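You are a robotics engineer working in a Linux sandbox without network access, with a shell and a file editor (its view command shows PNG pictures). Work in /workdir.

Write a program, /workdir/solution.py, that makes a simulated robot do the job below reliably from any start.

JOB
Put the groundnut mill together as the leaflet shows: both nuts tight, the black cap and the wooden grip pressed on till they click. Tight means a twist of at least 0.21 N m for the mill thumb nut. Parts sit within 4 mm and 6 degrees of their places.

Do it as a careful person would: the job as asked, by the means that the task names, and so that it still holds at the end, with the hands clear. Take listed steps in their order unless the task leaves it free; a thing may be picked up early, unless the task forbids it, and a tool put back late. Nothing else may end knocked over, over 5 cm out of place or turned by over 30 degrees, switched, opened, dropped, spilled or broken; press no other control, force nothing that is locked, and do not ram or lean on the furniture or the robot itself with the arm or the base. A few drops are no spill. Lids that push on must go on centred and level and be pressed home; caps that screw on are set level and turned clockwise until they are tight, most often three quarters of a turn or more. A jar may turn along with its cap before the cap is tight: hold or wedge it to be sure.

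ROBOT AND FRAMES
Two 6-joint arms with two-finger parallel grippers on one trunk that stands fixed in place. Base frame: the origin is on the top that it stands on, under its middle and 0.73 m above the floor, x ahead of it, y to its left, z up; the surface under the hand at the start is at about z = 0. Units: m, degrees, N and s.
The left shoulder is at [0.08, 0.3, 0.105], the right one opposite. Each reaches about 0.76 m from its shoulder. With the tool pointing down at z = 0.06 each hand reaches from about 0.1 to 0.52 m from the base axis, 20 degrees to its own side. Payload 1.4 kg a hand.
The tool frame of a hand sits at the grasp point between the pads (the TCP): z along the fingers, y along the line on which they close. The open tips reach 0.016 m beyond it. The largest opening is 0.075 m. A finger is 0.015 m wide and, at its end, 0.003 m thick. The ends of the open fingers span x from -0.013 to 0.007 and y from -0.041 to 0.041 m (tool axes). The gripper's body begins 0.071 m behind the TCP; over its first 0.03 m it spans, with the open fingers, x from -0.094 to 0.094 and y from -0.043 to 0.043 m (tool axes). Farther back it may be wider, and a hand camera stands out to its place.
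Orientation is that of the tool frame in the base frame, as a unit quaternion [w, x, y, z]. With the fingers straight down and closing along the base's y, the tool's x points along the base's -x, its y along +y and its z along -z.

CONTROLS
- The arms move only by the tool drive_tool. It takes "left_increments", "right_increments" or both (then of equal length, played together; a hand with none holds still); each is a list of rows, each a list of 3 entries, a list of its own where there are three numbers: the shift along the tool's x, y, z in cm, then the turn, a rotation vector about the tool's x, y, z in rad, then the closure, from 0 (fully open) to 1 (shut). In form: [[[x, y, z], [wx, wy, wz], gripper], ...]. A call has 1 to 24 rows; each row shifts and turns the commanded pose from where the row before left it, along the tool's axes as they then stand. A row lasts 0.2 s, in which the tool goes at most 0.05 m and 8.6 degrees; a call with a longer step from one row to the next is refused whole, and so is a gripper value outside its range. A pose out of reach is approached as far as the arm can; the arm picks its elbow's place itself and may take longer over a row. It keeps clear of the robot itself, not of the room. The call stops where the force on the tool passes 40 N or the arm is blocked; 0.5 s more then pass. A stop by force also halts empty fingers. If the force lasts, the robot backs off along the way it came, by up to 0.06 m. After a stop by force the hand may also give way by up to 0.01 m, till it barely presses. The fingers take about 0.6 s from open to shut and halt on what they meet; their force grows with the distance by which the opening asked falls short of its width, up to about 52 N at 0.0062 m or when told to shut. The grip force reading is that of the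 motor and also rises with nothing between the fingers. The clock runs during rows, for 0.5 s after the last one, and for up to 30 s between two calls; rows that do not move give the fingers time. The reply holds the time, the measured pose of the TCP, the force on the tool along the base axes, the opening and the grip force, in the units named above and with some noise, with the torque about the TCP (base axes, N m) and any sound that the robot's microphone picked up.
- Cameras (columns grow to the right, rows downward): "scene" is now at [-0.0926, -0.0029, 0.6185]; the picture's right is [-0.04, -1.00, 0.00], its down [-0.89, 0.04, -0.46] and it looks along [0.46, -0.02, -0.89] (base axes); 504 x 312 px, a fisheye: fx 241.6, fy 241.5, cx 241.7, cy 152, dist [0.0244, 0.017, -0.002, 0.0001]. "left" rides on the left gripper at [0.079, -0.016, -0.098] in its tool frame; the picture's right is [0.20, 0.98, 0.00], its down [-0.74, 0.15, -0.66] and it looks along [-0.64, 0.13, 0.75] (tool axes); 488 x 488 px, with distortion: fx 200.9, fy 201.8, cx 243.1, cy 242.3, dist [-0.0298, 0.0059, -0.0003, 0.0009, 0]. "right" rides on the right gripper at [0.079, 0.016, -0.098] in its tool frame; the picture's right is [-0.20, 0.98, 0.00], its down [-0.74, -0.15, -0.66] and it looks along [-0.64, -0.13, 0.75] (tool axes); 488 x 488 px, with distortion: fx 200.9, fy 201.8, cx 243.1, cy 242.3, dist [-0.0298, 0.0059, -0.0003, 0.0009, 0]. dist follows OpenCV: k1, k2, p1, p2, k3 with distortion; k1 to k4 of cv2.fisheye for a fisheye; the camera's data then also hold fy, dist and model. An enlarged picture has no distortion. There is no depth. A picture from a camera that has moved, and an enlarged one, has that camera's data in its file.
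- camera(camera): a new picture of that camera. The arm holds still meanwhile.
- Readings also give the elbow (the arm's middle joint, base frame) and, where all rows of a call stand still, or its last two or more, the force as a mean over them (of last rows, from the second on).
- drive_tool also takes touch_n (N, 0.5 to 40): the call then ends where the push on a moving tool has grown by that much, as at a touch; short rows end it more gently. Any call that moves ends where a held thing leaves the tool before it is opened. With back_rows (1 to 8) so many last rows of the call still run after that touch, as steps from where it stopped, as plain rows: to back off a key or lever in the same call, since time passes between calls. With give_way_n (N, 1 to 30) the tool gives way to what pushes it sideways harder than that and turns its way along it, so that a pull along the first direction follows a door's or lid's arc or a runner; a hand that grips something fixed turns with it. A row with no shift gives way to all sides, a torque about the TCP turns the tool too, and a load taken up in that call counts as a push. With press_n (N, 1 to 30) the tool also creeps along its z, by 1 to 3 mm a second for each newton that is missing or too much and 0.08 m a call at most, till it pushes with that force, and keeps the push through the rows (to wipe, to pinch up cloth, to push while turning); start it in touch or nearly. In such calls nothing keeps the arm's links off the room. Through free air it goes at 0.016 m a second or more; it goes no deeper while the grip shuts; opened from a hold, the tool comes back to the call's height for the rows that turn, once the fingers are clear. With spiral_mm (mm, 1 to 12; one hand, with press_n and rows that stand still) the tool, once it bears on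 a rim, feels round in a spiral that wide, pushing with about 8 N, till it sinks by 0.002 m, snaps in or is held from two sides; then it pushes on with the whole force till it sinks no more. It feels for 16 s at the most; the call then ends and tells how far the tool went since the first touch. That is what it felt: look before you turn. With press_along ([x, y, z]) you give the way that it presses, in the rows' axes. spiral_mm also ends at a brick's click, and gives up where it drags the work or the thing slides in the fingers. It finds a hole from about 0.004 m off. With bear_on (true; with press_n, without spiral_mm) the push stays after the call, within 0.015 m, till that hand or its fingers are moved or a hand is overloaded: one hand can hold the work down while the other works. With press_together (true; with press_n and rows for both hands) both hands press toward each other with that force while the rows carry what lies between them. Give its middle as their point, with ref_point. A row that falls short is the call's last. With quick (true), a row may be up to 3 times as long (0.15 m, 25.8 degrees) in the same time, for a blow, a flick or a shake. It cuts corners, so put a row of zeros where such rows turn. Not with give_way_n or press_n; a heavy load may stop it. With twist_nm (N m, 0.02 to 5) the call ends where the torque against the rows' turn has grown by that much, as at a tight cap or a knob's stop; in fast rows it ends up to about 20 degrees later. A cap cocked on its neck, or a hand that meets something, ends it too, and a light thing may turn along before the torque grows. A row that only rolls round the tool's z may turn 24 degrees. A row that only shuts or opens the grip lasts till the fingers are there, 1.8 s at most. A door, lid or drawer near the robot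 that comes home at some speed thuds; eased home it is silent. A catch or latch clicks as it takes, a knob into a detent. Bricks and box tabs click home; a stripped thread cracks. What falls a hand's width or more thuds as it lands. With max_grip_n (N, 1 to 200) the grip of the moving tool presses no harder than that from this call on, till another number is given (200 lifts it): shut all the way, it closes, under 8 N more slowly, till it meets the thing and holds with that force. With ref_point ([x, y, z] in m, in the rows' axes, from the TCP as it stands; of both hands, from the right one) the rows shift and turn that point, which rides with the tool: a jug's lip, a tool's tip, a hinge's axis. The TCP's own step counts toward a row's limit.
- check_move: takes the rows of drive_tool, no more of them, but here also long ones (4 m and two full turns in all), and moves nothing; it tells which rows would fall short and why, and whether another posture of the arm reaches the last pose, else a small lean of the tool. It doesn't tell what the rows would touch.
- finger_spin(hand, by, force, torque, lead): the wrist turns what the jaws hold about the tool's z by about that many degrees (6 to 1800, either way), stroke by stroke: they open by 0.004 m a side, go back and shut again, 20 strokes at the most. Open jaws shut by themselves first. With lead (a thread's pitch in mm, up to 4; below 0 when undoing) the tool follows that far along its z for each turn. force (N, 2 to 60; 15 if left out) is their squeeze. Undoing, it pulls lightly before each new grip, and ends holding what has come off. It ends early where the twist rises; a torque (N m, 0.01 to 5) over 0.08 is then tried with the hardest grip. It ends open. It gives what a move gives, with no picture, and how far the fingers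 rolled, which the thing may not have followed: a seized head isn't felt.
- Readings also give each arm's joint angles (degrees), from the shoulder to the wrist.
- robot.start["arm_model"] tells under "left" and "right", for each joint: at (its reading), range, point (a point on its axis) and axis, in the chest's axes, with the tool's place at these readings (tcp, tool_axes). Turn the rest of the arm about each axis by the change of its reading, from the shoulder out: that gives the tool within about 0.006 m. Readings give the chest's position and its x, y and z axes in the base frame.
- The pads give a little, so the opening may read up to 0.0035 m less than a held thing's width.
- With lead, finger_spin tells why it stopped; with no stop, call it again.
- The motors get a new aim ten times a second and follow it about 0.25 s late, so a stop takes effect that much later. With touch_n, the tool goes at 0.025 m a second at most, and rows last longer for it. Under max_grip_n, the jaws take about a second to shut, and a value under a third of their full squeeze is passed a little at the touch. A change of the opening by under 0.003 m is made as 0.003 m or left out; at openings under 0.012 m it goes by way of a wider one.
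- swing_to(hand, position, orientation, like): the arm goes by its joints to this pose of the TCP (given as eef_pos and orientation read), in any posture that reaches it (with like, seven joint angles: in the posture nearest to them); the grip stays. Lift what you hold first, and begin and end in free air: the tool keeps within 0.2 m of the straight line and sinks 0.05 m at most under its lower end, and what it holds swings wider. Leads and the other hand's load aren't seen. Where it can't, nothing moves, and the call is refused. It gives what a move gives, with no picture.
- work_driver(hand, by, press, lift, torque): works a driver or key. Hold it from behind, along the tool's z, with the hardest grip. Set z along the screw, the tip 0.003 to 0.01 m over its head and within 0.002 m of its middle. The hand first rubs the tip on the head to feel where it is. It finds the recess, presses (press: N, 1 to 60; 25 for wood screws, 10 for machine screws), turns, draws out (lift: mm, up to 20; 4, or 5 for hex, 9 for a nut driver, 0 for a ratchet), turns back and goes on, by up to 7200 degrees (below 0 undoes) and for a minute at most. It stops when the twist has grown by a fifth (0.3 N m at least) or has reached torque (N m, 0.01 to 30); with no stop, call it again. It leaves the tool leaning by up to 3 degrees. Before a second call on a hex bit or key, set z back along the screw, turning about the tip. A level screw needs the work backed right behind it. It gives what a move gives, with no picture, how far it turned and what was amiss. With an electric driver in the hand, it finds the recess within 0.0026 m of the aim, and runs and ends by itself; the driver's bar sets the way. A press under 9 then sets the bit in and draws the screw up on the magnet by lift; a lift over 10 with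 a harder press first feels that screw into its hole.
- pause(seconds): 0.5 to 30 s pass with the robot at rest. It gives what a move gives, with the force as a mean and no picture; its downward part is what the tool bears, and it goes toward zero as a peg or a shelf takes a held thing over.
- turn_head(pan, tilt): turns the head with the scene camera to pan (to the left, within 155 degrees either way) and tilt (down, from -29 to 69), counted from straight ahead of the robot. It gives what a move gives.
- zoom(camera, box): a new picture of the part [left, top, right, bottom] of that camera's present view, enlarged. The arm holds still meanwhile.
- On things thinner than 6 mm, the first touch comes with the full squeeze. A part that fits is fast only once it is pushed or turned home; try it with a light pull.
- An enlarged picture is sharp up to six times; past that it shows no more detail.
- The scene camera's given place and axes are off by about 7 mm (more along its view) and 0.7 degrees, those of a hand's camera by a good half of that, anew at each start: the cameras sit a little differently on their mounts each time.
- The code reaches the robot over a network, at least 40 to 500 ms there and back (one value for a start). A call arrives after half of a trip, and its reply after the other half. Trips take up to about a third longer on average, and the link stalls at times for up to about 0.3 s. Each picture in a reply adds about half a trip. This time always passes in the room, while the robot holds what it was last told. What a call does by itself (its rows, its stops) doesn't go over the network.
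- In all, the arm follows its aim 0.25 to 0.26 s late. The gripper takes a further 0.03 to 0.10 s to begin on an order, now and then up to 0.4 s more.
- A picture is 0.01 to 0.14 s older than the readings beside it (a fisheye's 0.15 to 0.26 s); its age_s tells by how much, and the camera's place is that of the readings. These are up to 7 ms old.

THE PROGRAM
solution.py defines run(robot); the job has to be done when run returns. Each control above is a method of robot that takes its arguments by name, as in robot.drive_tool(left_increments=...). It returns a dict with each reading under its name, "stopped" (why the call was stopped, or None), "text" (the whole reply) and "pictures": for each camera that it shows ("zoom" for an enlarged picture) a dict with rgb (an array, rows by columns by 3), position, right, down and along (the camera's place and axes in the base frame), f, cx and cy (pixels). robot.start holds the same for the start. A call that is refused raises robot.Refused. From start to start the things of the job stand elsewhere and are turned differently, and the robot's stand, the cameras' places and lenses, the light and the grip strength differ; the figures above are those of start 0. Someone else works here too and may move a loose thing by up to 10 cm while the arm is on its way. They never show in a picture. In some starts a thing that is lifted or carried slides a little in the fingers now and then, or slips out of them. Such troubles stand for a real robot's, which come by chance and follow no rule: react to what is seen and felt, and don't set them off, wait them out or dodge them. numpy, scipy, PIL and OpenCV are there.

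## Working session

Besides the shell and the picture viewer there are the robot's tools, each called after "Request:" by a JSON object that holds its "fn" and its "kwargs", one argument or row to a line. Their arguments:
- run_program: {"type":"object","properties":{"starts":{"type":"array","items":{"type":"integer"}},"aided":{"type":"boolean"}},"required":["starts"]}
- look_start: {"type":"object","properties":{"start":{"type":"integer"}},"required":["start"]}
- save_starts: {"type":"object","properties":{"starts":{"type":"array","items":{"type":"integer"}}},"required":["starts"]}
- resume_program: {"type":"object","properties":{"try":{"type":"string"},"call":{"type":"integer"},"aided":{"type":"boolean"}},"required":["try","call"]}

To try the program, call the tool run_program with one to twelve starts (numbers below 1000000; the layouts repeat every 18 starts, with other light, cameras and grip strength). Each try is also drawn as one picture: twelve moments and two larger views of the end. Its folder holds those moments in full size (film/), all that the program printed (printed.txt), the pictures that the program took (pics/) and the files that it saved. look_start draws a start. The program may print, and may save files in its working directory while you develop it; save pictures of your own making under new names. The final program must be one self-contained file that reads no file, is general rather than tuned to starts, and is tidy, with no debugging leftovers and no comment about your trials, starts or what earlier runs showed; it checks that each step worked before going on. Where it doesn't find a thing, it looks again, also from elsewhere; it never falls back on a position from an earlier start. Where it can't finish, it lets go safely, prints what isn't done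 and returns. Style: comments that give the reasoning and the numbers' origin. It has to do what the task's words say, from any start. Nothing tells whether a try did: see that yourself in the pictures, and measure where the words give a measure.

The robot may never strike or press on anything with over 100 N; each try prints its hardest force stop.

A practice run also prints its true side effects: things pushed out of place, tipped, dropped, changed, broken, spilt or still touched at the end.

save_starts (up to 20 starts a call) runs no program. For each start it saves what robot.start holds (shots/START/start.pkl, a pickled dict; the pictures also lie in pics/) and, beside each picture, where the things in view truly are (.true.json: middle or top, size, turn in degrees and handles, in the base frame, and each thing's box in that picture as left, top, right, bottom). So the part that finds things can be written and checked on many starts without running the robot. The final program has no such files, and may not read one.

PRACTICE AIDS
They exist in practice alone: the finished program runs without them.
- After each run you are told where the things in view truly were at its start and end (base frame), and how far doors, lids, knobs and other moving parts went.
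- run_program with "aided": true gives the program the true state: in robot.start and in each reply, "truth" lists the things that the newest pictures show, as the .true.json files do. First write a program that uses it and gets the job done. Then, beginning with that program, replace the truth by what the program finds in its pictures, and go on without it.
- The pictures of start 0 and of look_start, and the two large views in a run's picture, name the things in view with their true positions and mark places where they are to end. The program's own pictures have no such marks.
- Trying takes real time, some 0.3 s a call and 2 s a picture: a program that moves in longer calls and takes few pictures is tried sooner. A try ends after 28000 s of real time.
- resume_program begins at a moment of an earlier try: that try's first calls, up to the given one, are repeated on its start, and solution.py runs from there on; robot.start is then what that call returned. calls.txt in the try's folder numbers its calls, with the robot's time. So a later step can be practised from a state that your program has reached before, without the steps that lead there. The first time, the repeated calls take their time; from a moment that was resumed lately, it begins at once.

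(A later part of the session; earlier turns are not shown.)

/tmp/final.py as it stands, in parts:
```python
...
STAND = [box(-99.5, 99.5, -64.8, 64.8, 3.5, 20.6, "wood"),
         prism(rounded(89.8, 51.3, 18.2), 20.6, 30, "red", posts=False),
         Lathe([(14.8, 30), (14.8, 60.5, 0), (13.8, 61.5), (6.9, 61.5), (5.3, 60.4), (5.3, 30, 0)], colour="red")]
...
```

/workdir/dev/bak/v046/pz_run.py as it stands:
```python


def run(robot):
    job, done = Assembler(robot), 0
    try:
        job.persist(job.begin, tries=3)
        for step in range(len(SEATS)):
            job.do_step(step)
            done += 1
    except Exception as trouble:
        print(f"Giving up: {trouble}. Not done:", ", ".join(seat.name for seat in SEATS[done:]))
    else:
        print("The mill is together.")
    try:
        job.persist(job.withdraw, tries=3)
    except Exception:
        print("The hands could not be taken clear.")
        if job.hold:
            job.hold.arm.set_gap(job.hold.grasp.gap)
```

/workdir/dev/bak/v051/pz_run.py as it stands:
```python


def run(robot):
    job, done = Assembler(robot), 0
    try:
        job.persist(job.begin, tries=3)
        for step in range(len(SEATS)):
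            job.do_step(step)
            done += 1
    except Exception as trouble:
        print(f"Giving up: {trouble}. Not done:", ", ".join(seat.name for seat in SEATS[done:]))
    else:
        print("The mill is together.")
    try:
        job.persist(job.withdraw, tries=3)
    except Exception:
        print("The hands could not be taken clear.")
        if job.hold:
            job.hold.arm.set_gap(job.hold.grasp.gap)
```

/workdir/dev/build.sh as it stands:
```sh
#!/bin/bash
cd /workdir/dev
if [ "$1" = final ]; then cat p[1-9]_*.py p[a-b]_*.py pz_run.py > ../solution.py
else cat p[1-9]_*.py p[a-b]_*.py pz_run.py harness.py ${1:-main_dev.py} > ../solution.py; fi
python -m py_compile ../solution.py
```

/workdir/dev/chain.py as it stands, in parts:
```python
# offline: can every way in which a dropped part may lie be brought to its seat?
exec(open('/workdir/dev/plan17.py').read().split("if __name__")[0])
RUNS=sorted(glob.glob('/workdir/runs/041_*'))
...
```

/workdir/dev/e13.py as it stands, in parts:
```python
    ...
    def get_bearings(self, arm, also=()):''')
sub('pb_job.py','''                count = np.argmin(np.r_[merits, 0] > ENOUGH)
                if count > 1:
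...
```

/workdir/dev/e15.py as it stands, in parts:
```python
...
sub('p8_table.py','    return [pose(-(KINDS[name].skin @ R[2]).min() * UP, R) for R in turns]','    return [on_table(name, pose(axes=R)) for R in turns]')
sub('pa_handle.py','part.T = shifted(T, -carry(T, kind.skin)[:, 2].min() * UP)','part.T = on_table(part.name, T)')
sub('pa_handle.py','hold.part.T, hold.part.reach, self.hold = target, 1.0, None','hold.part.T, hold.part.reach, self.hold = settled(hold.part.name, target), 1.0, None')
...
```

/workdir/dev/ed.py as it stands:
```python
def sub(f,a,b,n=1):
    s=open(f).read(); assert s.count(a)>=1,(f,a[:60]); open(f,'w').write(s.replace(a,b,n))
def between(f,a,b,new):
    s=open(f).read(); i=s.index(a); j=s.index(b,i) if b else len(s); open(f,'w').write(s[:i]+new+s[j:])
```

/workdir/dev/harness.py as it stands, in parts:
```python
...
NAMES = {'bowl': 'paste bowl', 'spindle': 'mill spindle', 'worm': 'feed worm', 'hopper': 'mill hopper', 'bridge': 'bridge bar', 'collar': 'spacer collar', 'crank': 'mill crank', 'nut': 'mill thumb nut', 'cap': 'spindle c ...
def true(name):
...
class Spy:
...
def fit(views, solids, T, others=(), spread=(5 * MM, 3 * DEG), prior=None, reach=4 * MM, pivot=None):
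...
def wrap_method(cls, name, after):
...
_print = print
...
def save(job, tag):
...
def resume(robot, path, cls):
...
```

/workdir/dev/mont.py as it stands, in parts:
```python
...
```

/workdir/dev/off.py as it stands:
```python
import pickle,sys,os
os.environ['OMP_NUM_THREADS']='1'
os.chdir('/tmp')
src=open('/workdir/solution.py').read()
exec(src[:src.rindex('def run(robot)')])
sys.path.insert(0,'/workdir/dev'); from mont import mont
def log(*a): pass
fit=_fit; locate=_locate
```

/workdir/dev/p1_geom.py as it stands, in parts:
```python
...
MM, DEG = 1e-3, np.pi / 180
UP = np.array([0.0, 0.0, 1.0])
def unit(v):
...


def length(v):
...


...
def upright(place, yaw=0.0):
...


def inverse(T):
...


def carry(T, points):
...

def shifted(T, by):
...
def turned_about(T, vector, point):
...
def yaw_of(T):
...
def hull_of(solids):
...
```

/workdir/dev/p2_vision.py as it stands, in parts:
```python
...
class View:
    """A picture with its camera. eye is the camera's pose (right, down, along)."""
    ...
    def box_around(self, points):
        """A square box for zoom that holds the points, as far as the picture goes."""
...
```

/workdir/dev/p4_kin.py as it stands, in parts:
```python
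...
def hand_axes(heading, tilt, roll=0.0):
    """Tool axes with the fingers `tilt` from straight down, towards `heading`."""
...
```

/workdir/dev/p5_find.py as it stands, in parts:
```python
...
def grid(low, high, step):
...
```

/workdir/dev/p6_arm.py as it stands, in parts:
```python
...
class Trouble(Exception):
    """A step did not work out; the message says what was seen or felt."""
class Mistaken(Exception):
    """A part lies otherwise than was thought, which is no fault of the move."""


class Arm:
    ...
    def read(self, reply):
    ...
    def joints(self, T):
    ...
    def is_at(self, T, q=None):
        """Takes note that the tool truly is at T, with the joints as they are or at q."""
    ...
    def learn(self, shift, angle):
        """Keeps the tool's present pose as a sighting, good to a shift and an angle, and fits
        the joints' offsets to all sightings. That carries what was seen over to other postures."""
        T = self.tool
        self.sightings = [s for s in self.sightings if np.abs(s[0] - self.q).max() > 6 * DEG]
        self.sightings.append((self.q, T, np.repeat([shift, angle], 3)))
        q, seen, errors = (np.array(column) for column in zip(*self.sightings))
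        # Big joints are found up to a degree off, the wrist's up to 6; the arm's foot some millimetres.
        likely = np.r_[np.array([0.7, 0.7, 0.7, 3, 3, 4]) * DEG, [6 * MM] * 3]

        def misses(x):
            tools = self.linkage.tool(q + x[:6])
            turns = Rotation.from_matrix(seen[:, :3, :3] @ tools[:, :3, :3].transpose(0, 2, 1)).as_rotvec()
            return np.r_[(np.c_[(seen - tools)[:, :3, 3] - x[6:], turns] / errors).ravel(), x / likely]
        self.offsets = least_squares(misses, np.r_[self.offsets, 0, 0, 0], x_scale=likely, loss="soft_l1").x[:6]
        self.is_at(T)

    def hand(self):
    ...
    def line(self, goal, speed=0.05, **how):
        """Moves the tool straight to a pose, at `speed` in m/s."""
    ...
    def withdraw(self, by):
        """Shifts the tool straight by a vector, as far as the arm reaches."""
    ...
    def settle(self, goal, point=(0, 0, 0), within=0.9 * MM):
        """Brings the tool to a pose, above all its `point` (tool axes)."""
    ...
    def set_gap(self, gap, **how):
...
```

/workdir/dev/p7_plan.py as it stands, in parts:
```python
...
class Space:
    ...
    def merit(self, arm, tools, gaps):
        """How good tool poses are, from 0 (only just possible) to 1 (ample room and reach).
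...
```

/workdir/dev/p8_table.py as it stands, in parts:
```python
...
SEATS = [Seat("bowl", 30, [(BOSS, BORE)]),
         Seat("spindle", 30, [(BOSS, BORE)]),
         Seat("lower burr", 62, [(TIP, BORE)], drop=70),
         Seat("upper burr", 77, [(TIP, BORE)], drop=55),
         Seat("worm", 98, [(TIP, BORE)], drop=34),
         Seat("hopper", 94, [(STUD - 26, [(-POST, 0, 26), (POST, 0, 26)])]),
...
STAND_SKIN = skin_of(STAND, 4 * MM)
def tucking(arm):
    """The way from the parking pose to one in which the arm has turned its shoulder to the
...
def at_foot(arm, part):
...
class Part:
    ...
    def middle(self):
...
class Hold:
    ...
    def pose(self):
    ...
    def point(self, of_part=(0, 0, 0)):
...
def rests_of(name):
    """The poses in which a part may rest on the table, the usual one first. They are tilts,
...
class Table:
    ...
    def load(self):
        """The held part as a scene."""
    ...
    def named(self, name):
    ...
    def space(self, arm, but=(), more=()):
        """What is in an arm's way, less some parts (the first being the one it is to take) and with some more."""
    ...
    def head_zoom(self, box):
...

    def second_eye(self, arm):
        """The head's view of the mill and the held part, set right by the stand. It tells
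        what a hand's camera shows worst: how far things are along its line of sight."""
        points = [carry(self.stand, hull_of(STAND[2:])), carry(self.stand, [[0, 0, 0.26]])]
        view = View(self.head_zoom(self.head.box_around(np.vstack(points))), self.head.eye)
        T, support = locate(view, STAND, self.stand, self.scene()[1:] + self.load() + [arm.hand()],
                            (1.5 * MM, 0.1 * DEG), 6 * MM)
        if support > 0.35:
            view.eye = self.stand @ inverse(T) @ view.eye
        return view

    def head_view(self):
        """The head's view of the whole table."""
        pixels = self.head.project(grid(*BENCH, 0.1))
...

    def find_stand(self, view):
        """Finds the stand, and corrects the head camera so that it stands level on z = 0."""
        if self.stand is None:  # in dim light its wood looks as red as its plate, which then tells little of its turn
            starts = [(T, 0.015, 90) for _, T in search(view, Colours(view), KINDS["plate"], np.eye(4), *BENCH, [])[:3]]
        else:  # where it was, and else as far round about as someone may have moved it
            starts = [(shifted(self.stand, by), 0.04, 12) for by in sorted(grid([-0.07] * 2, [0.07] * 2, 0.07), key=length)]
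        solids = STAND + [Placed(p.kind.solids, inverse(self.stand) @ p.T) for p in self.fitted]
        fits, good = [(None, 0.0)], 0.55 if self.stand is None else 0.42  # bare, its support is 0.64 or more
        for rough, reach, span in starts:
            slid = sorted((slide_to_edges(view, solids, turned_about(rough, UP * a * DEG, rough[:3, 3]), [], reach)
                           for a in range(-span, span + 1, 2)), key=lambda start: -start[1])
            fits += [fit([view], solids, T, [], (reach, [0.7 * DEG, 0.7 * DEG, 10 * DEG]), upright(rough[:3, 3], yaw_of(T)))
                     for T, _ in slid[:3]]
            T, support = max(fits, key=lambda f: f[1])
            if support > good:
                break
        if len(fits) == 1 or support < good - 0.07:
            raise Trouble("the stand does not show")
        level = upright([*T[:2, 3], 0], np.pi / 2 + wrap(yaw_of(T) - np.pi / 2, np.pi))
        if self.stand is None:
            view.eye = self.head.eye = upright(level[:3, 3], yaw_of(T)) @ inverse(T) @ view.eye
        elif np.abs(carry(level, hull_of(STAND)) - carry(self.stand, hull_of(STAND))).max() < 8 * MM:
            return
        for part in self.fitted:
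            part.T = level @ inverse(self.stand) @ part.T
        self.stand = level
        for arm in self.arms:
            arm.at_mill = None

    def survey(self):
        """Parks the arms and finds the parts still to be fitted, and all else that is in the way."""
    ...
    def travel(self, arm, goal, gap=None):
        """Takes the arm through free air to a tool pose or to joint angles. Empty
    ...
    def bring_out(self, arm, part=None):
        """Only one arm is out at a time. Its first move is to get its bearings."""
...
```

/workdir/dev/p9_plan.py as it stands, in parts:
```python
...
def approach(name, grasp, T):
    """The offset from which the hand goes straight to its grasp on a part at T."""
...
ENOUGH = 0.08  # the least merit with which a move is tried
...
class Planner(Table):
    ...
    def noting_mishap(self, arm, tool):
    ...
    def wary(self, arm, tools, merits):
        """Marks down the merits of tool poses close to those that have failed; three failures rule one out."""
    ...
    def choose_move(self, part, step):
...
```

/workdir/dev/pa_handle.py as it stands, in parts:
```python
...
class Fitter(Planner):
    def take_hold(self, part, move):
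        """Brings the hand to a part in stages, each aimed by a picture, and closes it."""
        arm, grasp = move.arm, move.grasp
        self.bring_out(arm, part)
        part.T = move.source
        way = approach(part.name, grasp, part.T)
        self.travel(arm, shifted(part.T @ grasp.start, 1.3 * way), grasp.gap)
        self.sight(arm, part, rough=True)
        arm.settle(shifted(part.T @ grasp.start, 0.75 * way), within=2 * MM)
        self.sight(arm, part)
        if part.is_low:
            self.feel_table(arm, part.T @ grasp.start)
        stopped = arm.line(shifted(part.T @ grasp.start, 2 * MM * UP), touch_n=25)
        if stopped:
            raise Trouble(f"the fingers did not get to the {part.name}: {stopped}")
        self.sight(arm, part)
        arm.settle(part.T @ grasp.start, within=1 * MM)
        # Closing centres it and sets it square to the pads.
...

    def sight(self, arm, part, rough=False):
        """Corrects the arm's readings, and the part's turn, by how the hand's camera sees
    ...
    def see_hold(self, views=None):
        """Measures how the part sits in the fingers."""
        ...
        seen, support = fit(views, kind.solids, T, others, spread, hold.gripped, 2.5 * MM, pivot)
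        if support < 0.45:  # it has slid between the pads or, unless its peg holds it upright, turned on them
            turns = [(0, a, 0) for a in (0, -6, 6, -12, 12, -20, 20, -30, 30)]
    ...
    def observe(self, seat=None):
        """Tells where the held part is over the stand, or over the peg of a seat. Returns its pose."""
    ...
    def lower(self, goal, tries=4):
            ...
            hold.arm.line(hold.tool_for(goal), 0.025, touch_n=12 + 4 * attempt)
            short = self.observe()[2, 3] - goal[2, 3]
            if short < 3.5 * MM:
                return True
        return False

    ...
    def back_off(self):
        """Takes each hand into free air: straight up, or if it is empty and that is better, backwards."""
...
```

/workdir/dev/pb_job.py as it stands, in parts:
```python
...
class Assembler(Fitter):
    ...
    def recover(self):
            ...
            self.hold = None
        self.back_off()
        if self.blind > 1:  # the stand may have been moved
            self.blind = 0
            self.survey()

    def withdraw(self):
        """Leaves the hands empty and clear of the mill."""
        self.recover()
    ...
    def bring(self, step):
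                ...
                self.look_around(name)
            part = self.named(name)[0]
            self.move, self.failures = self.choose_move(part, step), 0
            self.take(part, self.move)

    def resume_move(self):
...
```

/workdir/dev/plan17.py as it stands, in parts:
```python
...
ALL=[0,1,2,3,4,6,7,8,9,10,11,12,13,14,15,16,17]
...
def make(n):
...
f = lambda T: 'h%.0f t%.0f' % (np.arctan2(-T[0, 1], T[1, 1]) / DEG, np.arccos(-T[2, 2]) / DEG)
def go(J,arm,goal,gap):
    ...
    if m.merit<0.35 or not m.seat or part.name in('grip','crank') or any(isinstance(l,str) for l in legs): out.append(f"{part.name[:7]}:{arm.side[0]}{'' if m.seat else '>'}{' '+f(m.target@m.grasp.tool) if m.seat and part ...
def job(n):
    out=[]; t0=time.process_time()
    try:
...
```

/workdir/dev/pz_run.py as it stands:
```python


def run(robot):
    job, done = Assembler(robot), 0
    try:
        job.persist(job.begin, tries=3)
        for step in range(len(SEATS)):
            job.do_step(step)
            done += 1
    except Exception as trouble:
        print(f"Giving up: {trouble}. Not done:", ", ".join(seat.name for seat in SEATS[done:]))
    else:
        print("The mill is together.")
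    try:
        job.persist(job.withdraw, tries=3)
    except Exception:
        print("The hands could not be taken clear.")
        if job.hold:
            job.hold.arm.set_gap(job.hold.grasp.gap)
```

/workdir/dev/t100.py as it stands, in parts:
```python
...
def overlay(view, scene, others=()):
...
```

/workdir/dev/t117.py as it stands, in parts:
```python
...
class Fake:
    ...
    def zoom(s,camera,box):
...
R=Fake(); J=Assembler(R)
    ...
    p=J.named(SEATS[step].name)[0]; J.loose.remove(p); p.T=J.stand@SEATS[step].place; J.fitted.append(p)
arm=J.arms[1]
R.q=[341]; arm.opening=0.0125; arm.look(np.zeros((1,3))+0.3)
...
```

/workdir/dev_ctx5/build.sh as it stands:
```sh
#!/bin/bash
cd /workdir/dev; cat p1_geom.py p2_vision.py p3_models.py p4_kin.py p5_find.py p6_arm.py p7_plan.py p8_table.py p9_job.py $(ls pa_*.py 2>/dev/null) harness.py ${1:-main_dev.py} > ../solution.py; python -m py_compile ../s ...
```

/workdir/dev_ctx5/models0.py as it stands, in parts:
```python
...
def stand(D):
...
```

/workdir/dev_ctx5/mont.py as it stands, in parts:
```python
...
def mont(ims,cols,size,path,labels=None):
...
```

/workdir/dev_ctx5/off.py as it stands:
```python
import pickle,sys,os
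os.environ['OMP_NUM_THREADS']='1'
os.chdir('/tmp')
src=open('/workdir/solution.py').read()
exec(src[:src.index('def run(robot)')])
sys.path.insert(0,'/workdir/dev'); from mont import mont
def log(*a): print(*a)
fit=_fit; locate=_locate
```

```bash
cd /workdir/dev; cat > /tmp/e.py <<'EOF'
from ed import *
sub('pa_handle.py','''        if support < 0.45:  # it has slid between''','''        if kind.name in ("hopper", "bridge"):  # the near end alone can fit well, with the far one 8 mm off
            other, match = max((fit(views, kind.solids, turned_about(T, 4 * DEG * by, hold.point(pivot)), others,
                                    (3 * MM, 5 * DEG), T, 2.5 * MM, pivot) for by in (np.zeros(3), *np.eye(3), *-np.eye(3))),
                               key=lambda f: f[1])
            if match > support + 0.03:
                seen, support = other, match
        if support < 0.45:  # it has slid between''')
sub('pa_handle.py','''            short = self.observe()[2, 3] - goal[2, 3]
            if short < 3.5 * MM:
                return True
        return False''','''            *aside, short = (self.observe() - goal)[:3, 3]
            if short < 3.5 * MM:
                return True
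            if length(aside) > 5 * MM:  # it has missed a peg, and straightening it would drag the mill
                break
        return False''')
sub('pa_handle.py','''    def take_hold(self, part, move):
        """Brings the hand to a part in stages, each aimed by a picture, and closes it."""
        arm, grasp = move.arm, move.grasp
        self.bring_out(arm, part)
        part.T = move.source
        way = approach(part.name, grasp, part.T)
        self.travel(arm, shifted(part.T @ grasp.start, 1.3 * way), grasp.gap)
        self.sight(arm, part, rough=True)
        arm.settle(shifted(part.T @ grasp.start, 0.75 * way), within=2 * MM)
        self.sight(arm, part)
        if part.is_low:''','''    def come_near(self, arm, part, tool, way, gap):
        """Brings the hand in stages, each aimed by a picture, to about `way` from a pose in the part's frame."""
        self.bring_out(arm, part)
        self.travel(arm, shifted(part.T @ tool, 1.3 * way), gap)
        self.sight(arm, part, rough=True)
        arm.settle(shifted(part.T @ tool, 0.75 * way), within=2 * MM)
        self.sight(arm, part)

    def take_hold(self, part, move):
        """Brings the hand to a part and closes it."""
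        arm, grasp, part.T = move.arm, move.grasp, move.source
        self.come_near(arm, part, grasp.start, approach(part.name, grasp, part.T), grasp.gap)
        if part.is_low:''')
sub('pa_handle.py','''    def sight(self, arm, part, rough=False):''','''    def stand_up(self, hopper):
        """Tips the toppled hopper back onto its foot; returns False if no hand gets at it. On its cone it lies
        only 10 degrees past its balance, which it passes once the top of its rim is drawn back by 16 mm."""
        axis = hopper.T[:3, 2]
        rim = carry(hopper.T, [0, 0, 0.046]) + 0.0493 * unit(UP - axis[2] * axis)
        tips = rim + np.array([[25, 45], [25, -12], [-28, -12], [-28, 25]]) * MM @ [unit(axis * [1, 1, 0]), UP]
        tools = np.array([[pose(tip, hand_axes(heading * DEG, tilt * DEG)) @ pose((0, 0, -0.016)) for tip in tips]
                          for heading in range(0, 360, 15) for tilt in (0, 10, 20, 30)])
        merits = np.array([self.wary(arm, tools[:, 1], self.space(arm, [hopper]).merit(arm, tools, 0.01).min(1))
                           - 0.1 * np.abs(np.nan_to_num(arm.joints(tools[:, 1]))[:, 4:]).sum(1) for arm in self.arms])
        if merits.max() < ENOUGH:
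            return False
        side, best = np.unravel_index(np.argmax(merits), merits.shape)
        arm, (_, before, beyond, _) = self.arms[side], tools[best]
        with self.noting_mishap(arm, before):
            self.come_near(arm, hopper, inverse(hopper.T) @ before, 0.044 * UP, 0.01)
            if not arm.line(before, touch_n=15):
                arm.settle(before, within=2 * MM)
                arm.line(beyond, touch_n=15)
            arm.withdraw(0.037 * UP)
            self.loose.remove(hopper)
            self.survey()
            if any(part.toppled for part in self.named("hopper")):
                raise Trouble("the hopper does not stand up")
        return True

    def sight(self, arm, part, rough=False):''')
sub('pb_job.py','''            part = self.named(name)[0]
''','''            part = self.named(name)[0]
            if name == "hopper" and part.toppled and self.stand_up(part):
                continue
''')
sub('pb_job.py','''        self.back_off()
        if self.blind > 1:  # the stand may have been moved
            self.blind = 0
            self.survey()
''','''        self.back_off()
        if self.blind > 1:  # the stand may have been moved far
            self.blind = 0
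            self.survey()
        elif self.stand is not None:
            self.stand_has_moved(self.mill_view())
''')
sub('p8_table.py','''    def second_eye(self, arm):
        """The head's view of the mill and the held part, set right by the stand. It tells
        what a hand's camera shows worst: how far things are along its line of sight."""
        points = [carry(self.stand, hull_of(STAND[2:])), carry(self.stand, [[0, 0, 0.26]])]
        view = View(self.head_zoom(self.head.box_around(np.vstack(points))), self.head.eye)
''','''    def mill_view(self):
        """The head's view of the mill and the room above it."""
        points = [carry(self.stand, hull_of(STAND[2:])), carry(self.stand, [[0, 0, 0.26]])]
        return View(self.head_zoom(self.head.box_around(np.vstack(points))), self.head.eye)

    def stand_has_moved(self, view):
        """Whether the head's view, in which an arm may well hide the stand, shows it in a new place."""
        before = self.stand
        with contextlib.suppress(Trouble):
            self.find_stand(view)
        return self.stand is not before

    def second_eye(self, arm):
        """The head's view of the mill and the held part, set right by the stand. It tells
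        what a hand's camera shows worst: how far things are along its line of sight."""
        view = self.mill_view()
''')
sub('p8_table.py','''            view.eye = self.stand @ inverse(T) @ view.eye
        return view
''','''            view.eye = self.stand @ inverse(T) @ view.eye
        elif self.stand_has_moved(view):
            raise Mistaken("the stand has been moved")
        return view
''')
sub('p8_table.py','''        for arm in self.arms:
            arm.at_mill = None

    def survey''','''        for arm in self.arms:
            arm.unlearn()

    def survey''')
sub('p6_arm.py','''        """Keeps the tool's present pose as a sighting, good to a shift and an angle, and fits
        the joints' offsets to all sightings. That carries what was seen over to other postures."""
        T = self.tool
        self.sightings = [s for s in self.sightings if np.abs(s[0] - self.q).max() > 6 * DEG]
        self.sightings.append((self.q, T, np.repeat([shift, angle], 3)))
        q, seen''','''        """Keeps the tool's present pose as a sighting, good to a shift and an angle."""
        self.sightings = [s for s in self.sightings if np.abs(s[0] - self.q).max() > 6 * DEG]
        self.sightings.append((self.q, self.tool, np.repeat([shift, angle], 3)))
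        self.fit_offsets()

    def unlearn(self):
        """Goes back to the oldest sighting: the later ones may be of a stand that had been moved."""
        self.sightings, self.at_mill = self.sightings[:1], None
        if self.sightings:
            self.fit_offsets()

    def fit_offsets(self):
        """Fits the joints' offsets to the sightings. That carries what was seen over to other postures."""
        q, seen''')
sub('p6_arm.py','''loss="soft_l1").x[:6]
        self.is_at(T)
''','''loss="soft_l1").x[:6]
        self.is_at(seen[-1], q[-1])
''')
sub('p6_arm.py','''    """A part lies otherwise than was thought, which is no fault of the move."""''','''    """A thing lies otherwise than was thought, which is no fault of the move."""''')
EOF
PYTHONPATH=. python /tmp/e.py; ./build.sh; grep -n "def length" -A3 p1_geom.py; cd ../runs; grep -H "second_eye stand sup 0.\([012].\|3[0-5]\)" 05[013]*/log.txt | awk '{print $1,$5}' | sed 's/log.txt//' | tr '\n' ' '
```

```text
33:def length(v):
34-    return float(np.linalg.norm(v))
35-
36-
050_start74/:[725] 0.24 050_start74/:[732] 0.25 050_start74/:[739] 0.25 050_start74/:[746] 0.23 050_start74/:[752] 0.21 050_start82/:[765] 0.35 051_start85/:[82] 0.35 051_start85/:[88] 0.35 051_start85/:[92] 0.35 051_start85/:[97] 0.35 051_start85/:[100] 0.35 051_start85/:[103] 0.35 051_start85/:[106] 0.33 051_start85/:[109] 0.35 051_start85/:[112] 0.35 051_start85/:[115] 0.34 051_start85/:[121] 0.34 051_start85/:[124] 0.33 051_start85/:[128] 0.35 051_start85/:[135] 0.33 051_start85/:[141] 0.33 051_start85/:[148] 0.35 051_start85/:[154] 0.35 051_start85/:[160] 0.35 051_start85/:[164] 0.35 051_start85/:[170] 0.34 051_start85/:[173] 0.34 051_start85/:[176] 0.35 051_start85/:[226] 0.35 051_start85/:[236] 0.35 051_start85/:[251] 0.35 051_start85/:[258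] 0.35 051_start85/:[264] 0.35 051_start85/:[301] 0.35 051_start85/:[309] 0.35 051_start85/:[969] 0.14 051_start85/:[975] 0.15 051_start85/:[982] 0.14 051_start85/:[986] 0.13 
```

```bash
cd /workdir/dev; cat > /tmp/t120.py <<'EOF'
exec(open('/workdir/dev/off.py').read())
import glob,time,re,multiprocessing as mp
cv2.setNumThreads(1)
def job(d):
    states=sorted(((pickle.load(open(f,'rb'))['n'],f) for f in glob.glob(d+'/state_*.pkl')))
    sups={int(m[0]):float(m[1]) for m in re.findall(r'\[(\d+)\]\s+second_eye stand sup (\S+)',open(d+'/log.txt').read())}
    out=[]; ims=[]
    for n in sorted(sups,key=sups.get)[:3]:
        prev=[f for k,f in states if k<=n]
        if not prev or not os.path.exists(d+'/head%04d.pkl'%n): continue
        J=resume(None,prev[-1],Assembler); r=pickle.load(open(d+'/head%04d.pkl'%n,'rb'))
        v=View(dict(rgb=r['rgb'],f=r['focal'][0],cx=r['centre'][0],cy=r['centre'][1],right=[1,0,0],down=[0,1,0],along=[0,0,1],position=[0,0,0]),J.head.eye)
        S=J.stand; t=time.time(); m=J.stand_has_moved(v)
        out.append('%d:%.2f %s %.0fs'%(n,sups[n],('MOVED %s %.1f'%((J.stand-S)[:2,3]*1000,(yaw_of(J.stand)-yaw_of(S))/DEG)) if m else '-',time.time()-t))
        if sups[n]<0.3: cv2.imwrite('/tmp/rp/low_%s_%d.png'%(d[-2:],n),overlay(v,[(STAND,J.stand)])[...,::-1])
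    _print(d[-12:],' | '.join(out),flush=True)
mp.Pool(2).map(job,sorted(glob.glob('/workdir/runs/05[013]_*')),1)
EOF
python /tmp/t120.py; cat > /tmp/t121.py <<'EOF'
src=open('/workdir/dev/t117.py').read()
exec(src[:src.index('arm=J.arms[1]')])
S=J.stand; R.q=[346]; _print(J.stand_has_moved(J.mill_view()),(J.stand-S)[:2,3]*1000,(yaw_of(J.stand)-yaw_of(S))/DEG)
EOF
python /tmp/t121.py; ls /tmp/rp
```

```text
/050_start58 199:0.60 - 4s | 306:0.61 - 4s | 82:0.62 - 3s
/050_start61 774:0.55 - 5s | 777:0.55 - 5s | 783:0.55 - 5s
/050_start72 195:0.58 - 3s | 204:0.59 - 3s | 191:0.60 - 3s
/050_start73 755:0.46 - 38s | 748:0.53 - 5s | 741:0.54 - 4s
/050_start75 87:0.50 - 2s | 184:0.50 - 2s | 102:0.51 - 2s
/050_start78 81:0.58 - 2s | 110:0.60 - 3s | 116:0.60 - 3s
/050_start80 124:0.61 - 2s | 98:0.64 - 2s | 101:0.64 - 2s
/050_start74 752:0.21 - 37s | 746:0.23 - 32s | 725:0.24 - 35s
/050_start83 90:0.55 - 2s | 199:0.56 - 3s | 196:0.57 - 3s
/050_start84 66:0.48 - 2s | 69:0.49 - 2s | 60:0.50 - 2s
/050_start86 79:0.56 - 2s | 564:0.57 - 4s | 318:0.58 - 4s
/050_start82 765:0.35 - 32s | 752:0.36 - 34s | 756:0.36 - 34s
051_start105 127:0.38 MOVED [-2.6   0.04] -4.3 3s | 130:0.38 MOVED [-2.82  0.05] -4.2 3s | 116:0.39 MOVED [-2.58  0.09] -4.3 3s
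051_start103 765:0.44 - 35s | 762:0.46 - 34s | 768:0.47 - 35s
051_start106 736:0.53 - 33s | 63:0.54 - 2s | 716:0.54 - 33s
051_start107 871:0.54 - 5s | 124:0.56 - 3s | 158:0.56 - 3s
/051_start76 658:0.59 - 4s | 664:0.59 - 4s | 668:0.61 - 4s
/051_start79 735:0.54 - 4s | 145:0.56 - 3s | 142:0.57 - 3s
/051_start81 71:0.56 - 2s | 74:0.56 - 2s | 68:0.59 - 2s
/051_start87 909:0.55 - 4s | 900:0.56 - 4s | 912:0.57 - 4s
/051_start85 986:0.13 - 33s | 969:0.14 - 34s | 982:0.14 - 34s
/051_start89 212:0.53 - 3s | 195:0.54 - 3s | 200:0.54 - 3s
/051_start88 891:0.36 - 32s | 898:0.36 - 32s | 905:0.36 - 32s
/051_start99 672:0.52 - 4s | 650:0.54 - 4s | 80:0.56 - 2s
053_start117 72:0.55 - 2s | 69:0.57 - 2s | 66:0.60 - 2s
053_start108 678:0.60 - 32s | 682:0.60 - 32s | 685:0.60 - 33s
[0.36 0.03 0.  ] 90.80562549053197
True [-16.81   4.67] 10.721190643240002
low_74_725.png
low_74_746.png
low_74_752.png
low_85_969.png
low_85_982.png
low_85_986.png
x
```

```bash
cd /workdir/dev; grep -n "def grid" -A5 p*.py; python - <<'EOF'
import cv2,sys
from mont import mont
mont([cv2.imread(f'/tmp/rp/low_{x}.png')[...,::-1] for x in ('74_725','85_969')],2,520,'/tmp/m.png')
EOF
```

```text
p5_find.py:76:def grid(low, high, step):
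p5_find.py-77-    x, y = np.meshgrid(*[np.arange(a, b + step / 2, step) for a, b in zip(low[:2], high[:2])])
p5_find.py-78-    return np.c_[x.ravel(), y.ravel(), 0 * x.ravel()]
p5_find.py-79-
p5_find.py-80-
p5_find.py-81-def search(view, colours, kind, rest, low, high, known, count=1):
```

View /tmp/m.png

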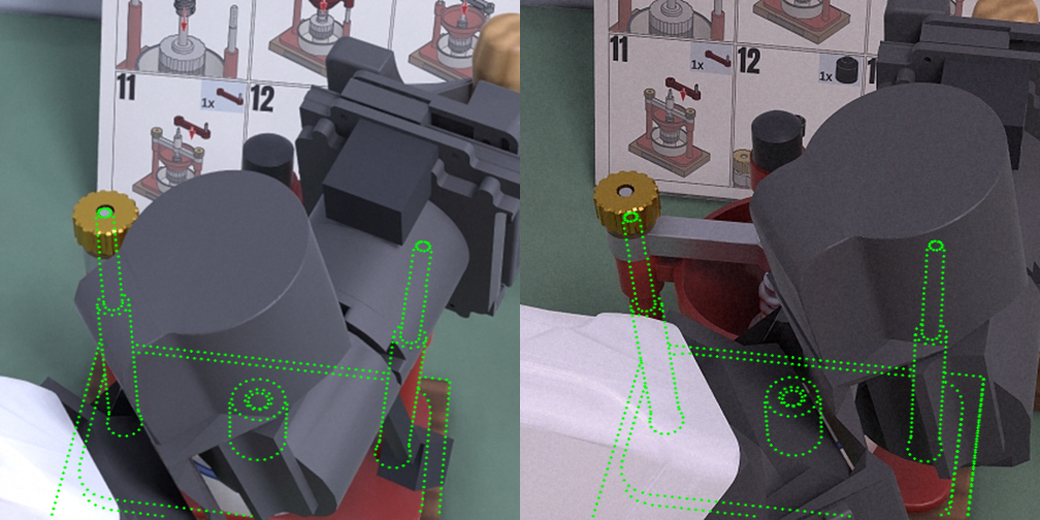

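```bash
cd /workdir/dev; cat > /tmp/e.py <<'EOF'
from ed import *
sub('p8_table.py','''    def find_stand(self, view):''','''    def find_stand(self, view, about=0.07):''')
sub('p8_table.py','''        else:  # where it was, and else as far round about as someone may have moved it
            starts = [(shifted(self.stand, by), 0.04, 12) for by in sorted(grid([-0.07] * 2, [0.07] * 2, 0.07), key=length)]''','''        else:  # where it was, and else so far round about
            starts = [(shifted(self.stand, by), 0.04, 12) for by in sorted(grid([-about] * 2, [about] * 2, 0.07), key=length)]''')
sub('p8_table.py','''            self.find_stand(view)
        return self.stand is not before''','''            self.find_stand(view, about=0)
        return self.stand is not before''')
EOF
PYTHONPATH=. python /tmp/e.py; ./build.sh; python /tmp/t121.py; cat > plan_hop.py <<'EOF'
exec(open('/workdir/dev/plan17.py').read().split("def job(n)")[0])
class Got(Exception): pass
def near(s,arm,part,tool,way,gap):
    legs=[]
    other=s.other(arm)
    if at_foot(other,part): other.q=tucking(other)[-1]
    go(s,arm,shifted(part.T@tool,1.3*way),gap)
    raise Got(arm.side[0]+f(part.T@tool).replace(' ',''))
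Fitter.come_near=near
def job(n):
    J0=make(n); rng=np.random.default_rng(n); res=[]
    for k in range(8):
        J=copy.copy(J0); J.loose=[copy.copy(p) for p in J0.loose]; J.fitted=[]; J.arms=[copy.copy(a) for a in J0.arms]; J.mishaps=[]
        for seat in SEATS[:5]:
            p=J.named(seat.name)[0]; J.loose.remove(p); p.T=J.stand@seat.place; J.fitted.append(p)
        part=J.named('hopper')[0]; things=cKDTree(np.vstack([carry(J.stand,STAND_SKIN),J.clutter]+[carry(p.T,p.kind.skin) for p in J.loose if p is not part]))
        rest=rests_of('hopper')[1+rng.integers(7)]
        for _ in range(500):
            T=upright([*(part.middle[:2]+rng.normal(0,0.035,2)),0],yaw_of(part.T)+np.pi*rng.integers(2)+rng.normal(0,0.5))@shifted(rest,-carry(rest,part.kind.middle)*[1,1,0])
            P=carry(T,part.kind.skin)
            if things.query(P)[0].min()>0.003 and P[:,0].min()>0.12 and P[:,1].max()<J.left_edge+0.02: break
        if n==0 and k==0: T=upright([0.223,0.313,0],np.pi)@shifted(rest,-carry(rest,part.kind.middle)*[1,1,0])
        part.T=T
        try: s='NO' if not J.stand_up(part) else '?'
        except Got as e: s=str(e)
        except Trouble as e: s='!!'+str(e)
        try: J.choose_move(part,5); g='+'
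        except Trouble: g='-'
        res.append(s+g)
    _print(n,np.round(J0.named('hopper')[0].middle[:2]*100),' '.join(res),flush=True)
mp.Pool(2).map(job,[int(a) for a in sys.argv[1:]] or ALL,1)
EOF
time python plan_hop.py
```

```text
[0.36 0.03 0.  ] 90.80562549053197
True [-16.81   4.67] 10.721190643240002
1 [22. 30.] lh30t10- lh-45t0+ NO+ lh-45t10+ NO+ NO+ lh30t10+ lh-60t0+
0 [22. 27.] lh-45t10- lh-30t10- lh30t10+ NO+ lh30t10- NO+ lh-45t0+ NO+
2 [22. 25.] lh0t10+ lh-60t10+ lh15t10+ lh-45t10+ lh15t10+ lh-45t10+ lh15t10+ lh-60t10+
3 [31. 36.] lh-30t0+ lh0t10+ lh15t20+ lh-0t10+ lh60t30+ lh30t30+ lh30t20- lh30t20-
4 [25. 25.] lh-30t10- lh-45t10+ lh15t10+ lh30t10+ lh-15t10+ lh30t10+ lh-30t10+ NO+
6 [22. 23.] lh-30t10+ lh-15t10+ lh30t10+ lh0t10+ lh-15t10+ NO+ lh30t10+ lh-45t10+
7 [23. 29.] lh30t10+ NO+ lh-45t10- NO+ lh15t10+ lh-60t10+ lh-60t10+ lh-45t10+
8 [23. 27.] lh-30t10+ lh-15t10+ lh-30t10+ lh30t10+ lh45t0+ lh-15t10+ NO+ lh-30t10+
9 [26. 28.] lh-15t10+ lh30t10+ lh-0t10+ lh-0t10+ lh0t10+ lh-15t10+ lh-15t10+ NO+
10 [16. 47.] lh105t10+ lh30t10+ lh30t10+ lh75t10+ lh45t10+ lh30t10+ lh60t10+ lh45t10+
11 [19. 20.] lh30t10+ rh75t30+ lh15t10+ rh75t30+ lh-60t0+ lh-45t10+ lh-60t0+ lh-45t10+
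13 [30. 33.] lh75t10- lh60t30+ lh15t10+ lh15t30+ lh60t20- lh-15t10+ lh0t10+ lh0t10+
12 [21. 31.] lh45t10+ lh-30t0+ lh45t10+ lh30t10+ NO+ lh45t0- lh30t10+ lh60t10+
14 [21. 50.] lh90t10+ lh45t20+ lh60t10+ lh45t10+ lh60t10+ lh45t10+ lh45t10+ lh45t20+
15 [23. 30.] lh-45t10+ lh45t10+ lh0t10+ lh45t10+ lh-0t10+ lh30t0+ lh-15t10+ NO+
16 [21. 49.] lh45t30+ lh60t20- lh45t10+ lh45t20+ lh60t20+ lh45t30+ lh45t10+ lh60t20+
17 [30. 28.] lh-15t10+ lh-15t10+ lh-30t10+ lh0t10+ lh-0t10+ lh-15t10+ lh-30t10+ lh15t10+
real	2m40.847s
user	5m8.705s
sys	0m8.760s
```

```bash
cd /workdir/dev; cat > main_drop.py <<'EOF'
wrap_method(Assembler, 'do_step', lambda s, o, step: save(s, step + 1))
wrap_method(Fitter, 'stand_up', lambda s, o, *a: log('STOOD UP', o, true('hopper')))
PENDING = set()
_take2 = Fitter.take
def take2(s, part, move):
    if part.name not in PENDING:
        return _take2(s, part, move)
    with s.noting_mishap(move.arm, move.source @ move.grasp.start):
        s.take_hold(part, move)
    PENDING.discard(part.name)
    move.arm.withdraw(0.052 * UP)
    move.arm.set_gap(move.arm.opening + (14 if part.name == 'hopper' else 7) * MM)
    move.arm.set_gap(0)
    s.robot.zoom(camera='scene', box=[60, 0, 372, 312])
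    log('DROPPED', part.name, true(part.name))
    s.see_hold()
Fitter.take = take2
_run = run
def run(robot):
    rng = np.random.default_rng(int(np.asarray(robot.start['pictures']['scene']['rgb']).sum()))
    PENDING.update(n for n in NAMES if rng.random() < dict(hopper=1, spindle=0.3, crank=0.8, bridge=0.7).get(n, 0.55))
    log('TO DROP', PENDING)
    _run(Spy(robot))
EOF
./build.sh main_drop.py
```

```text
(no output)
```

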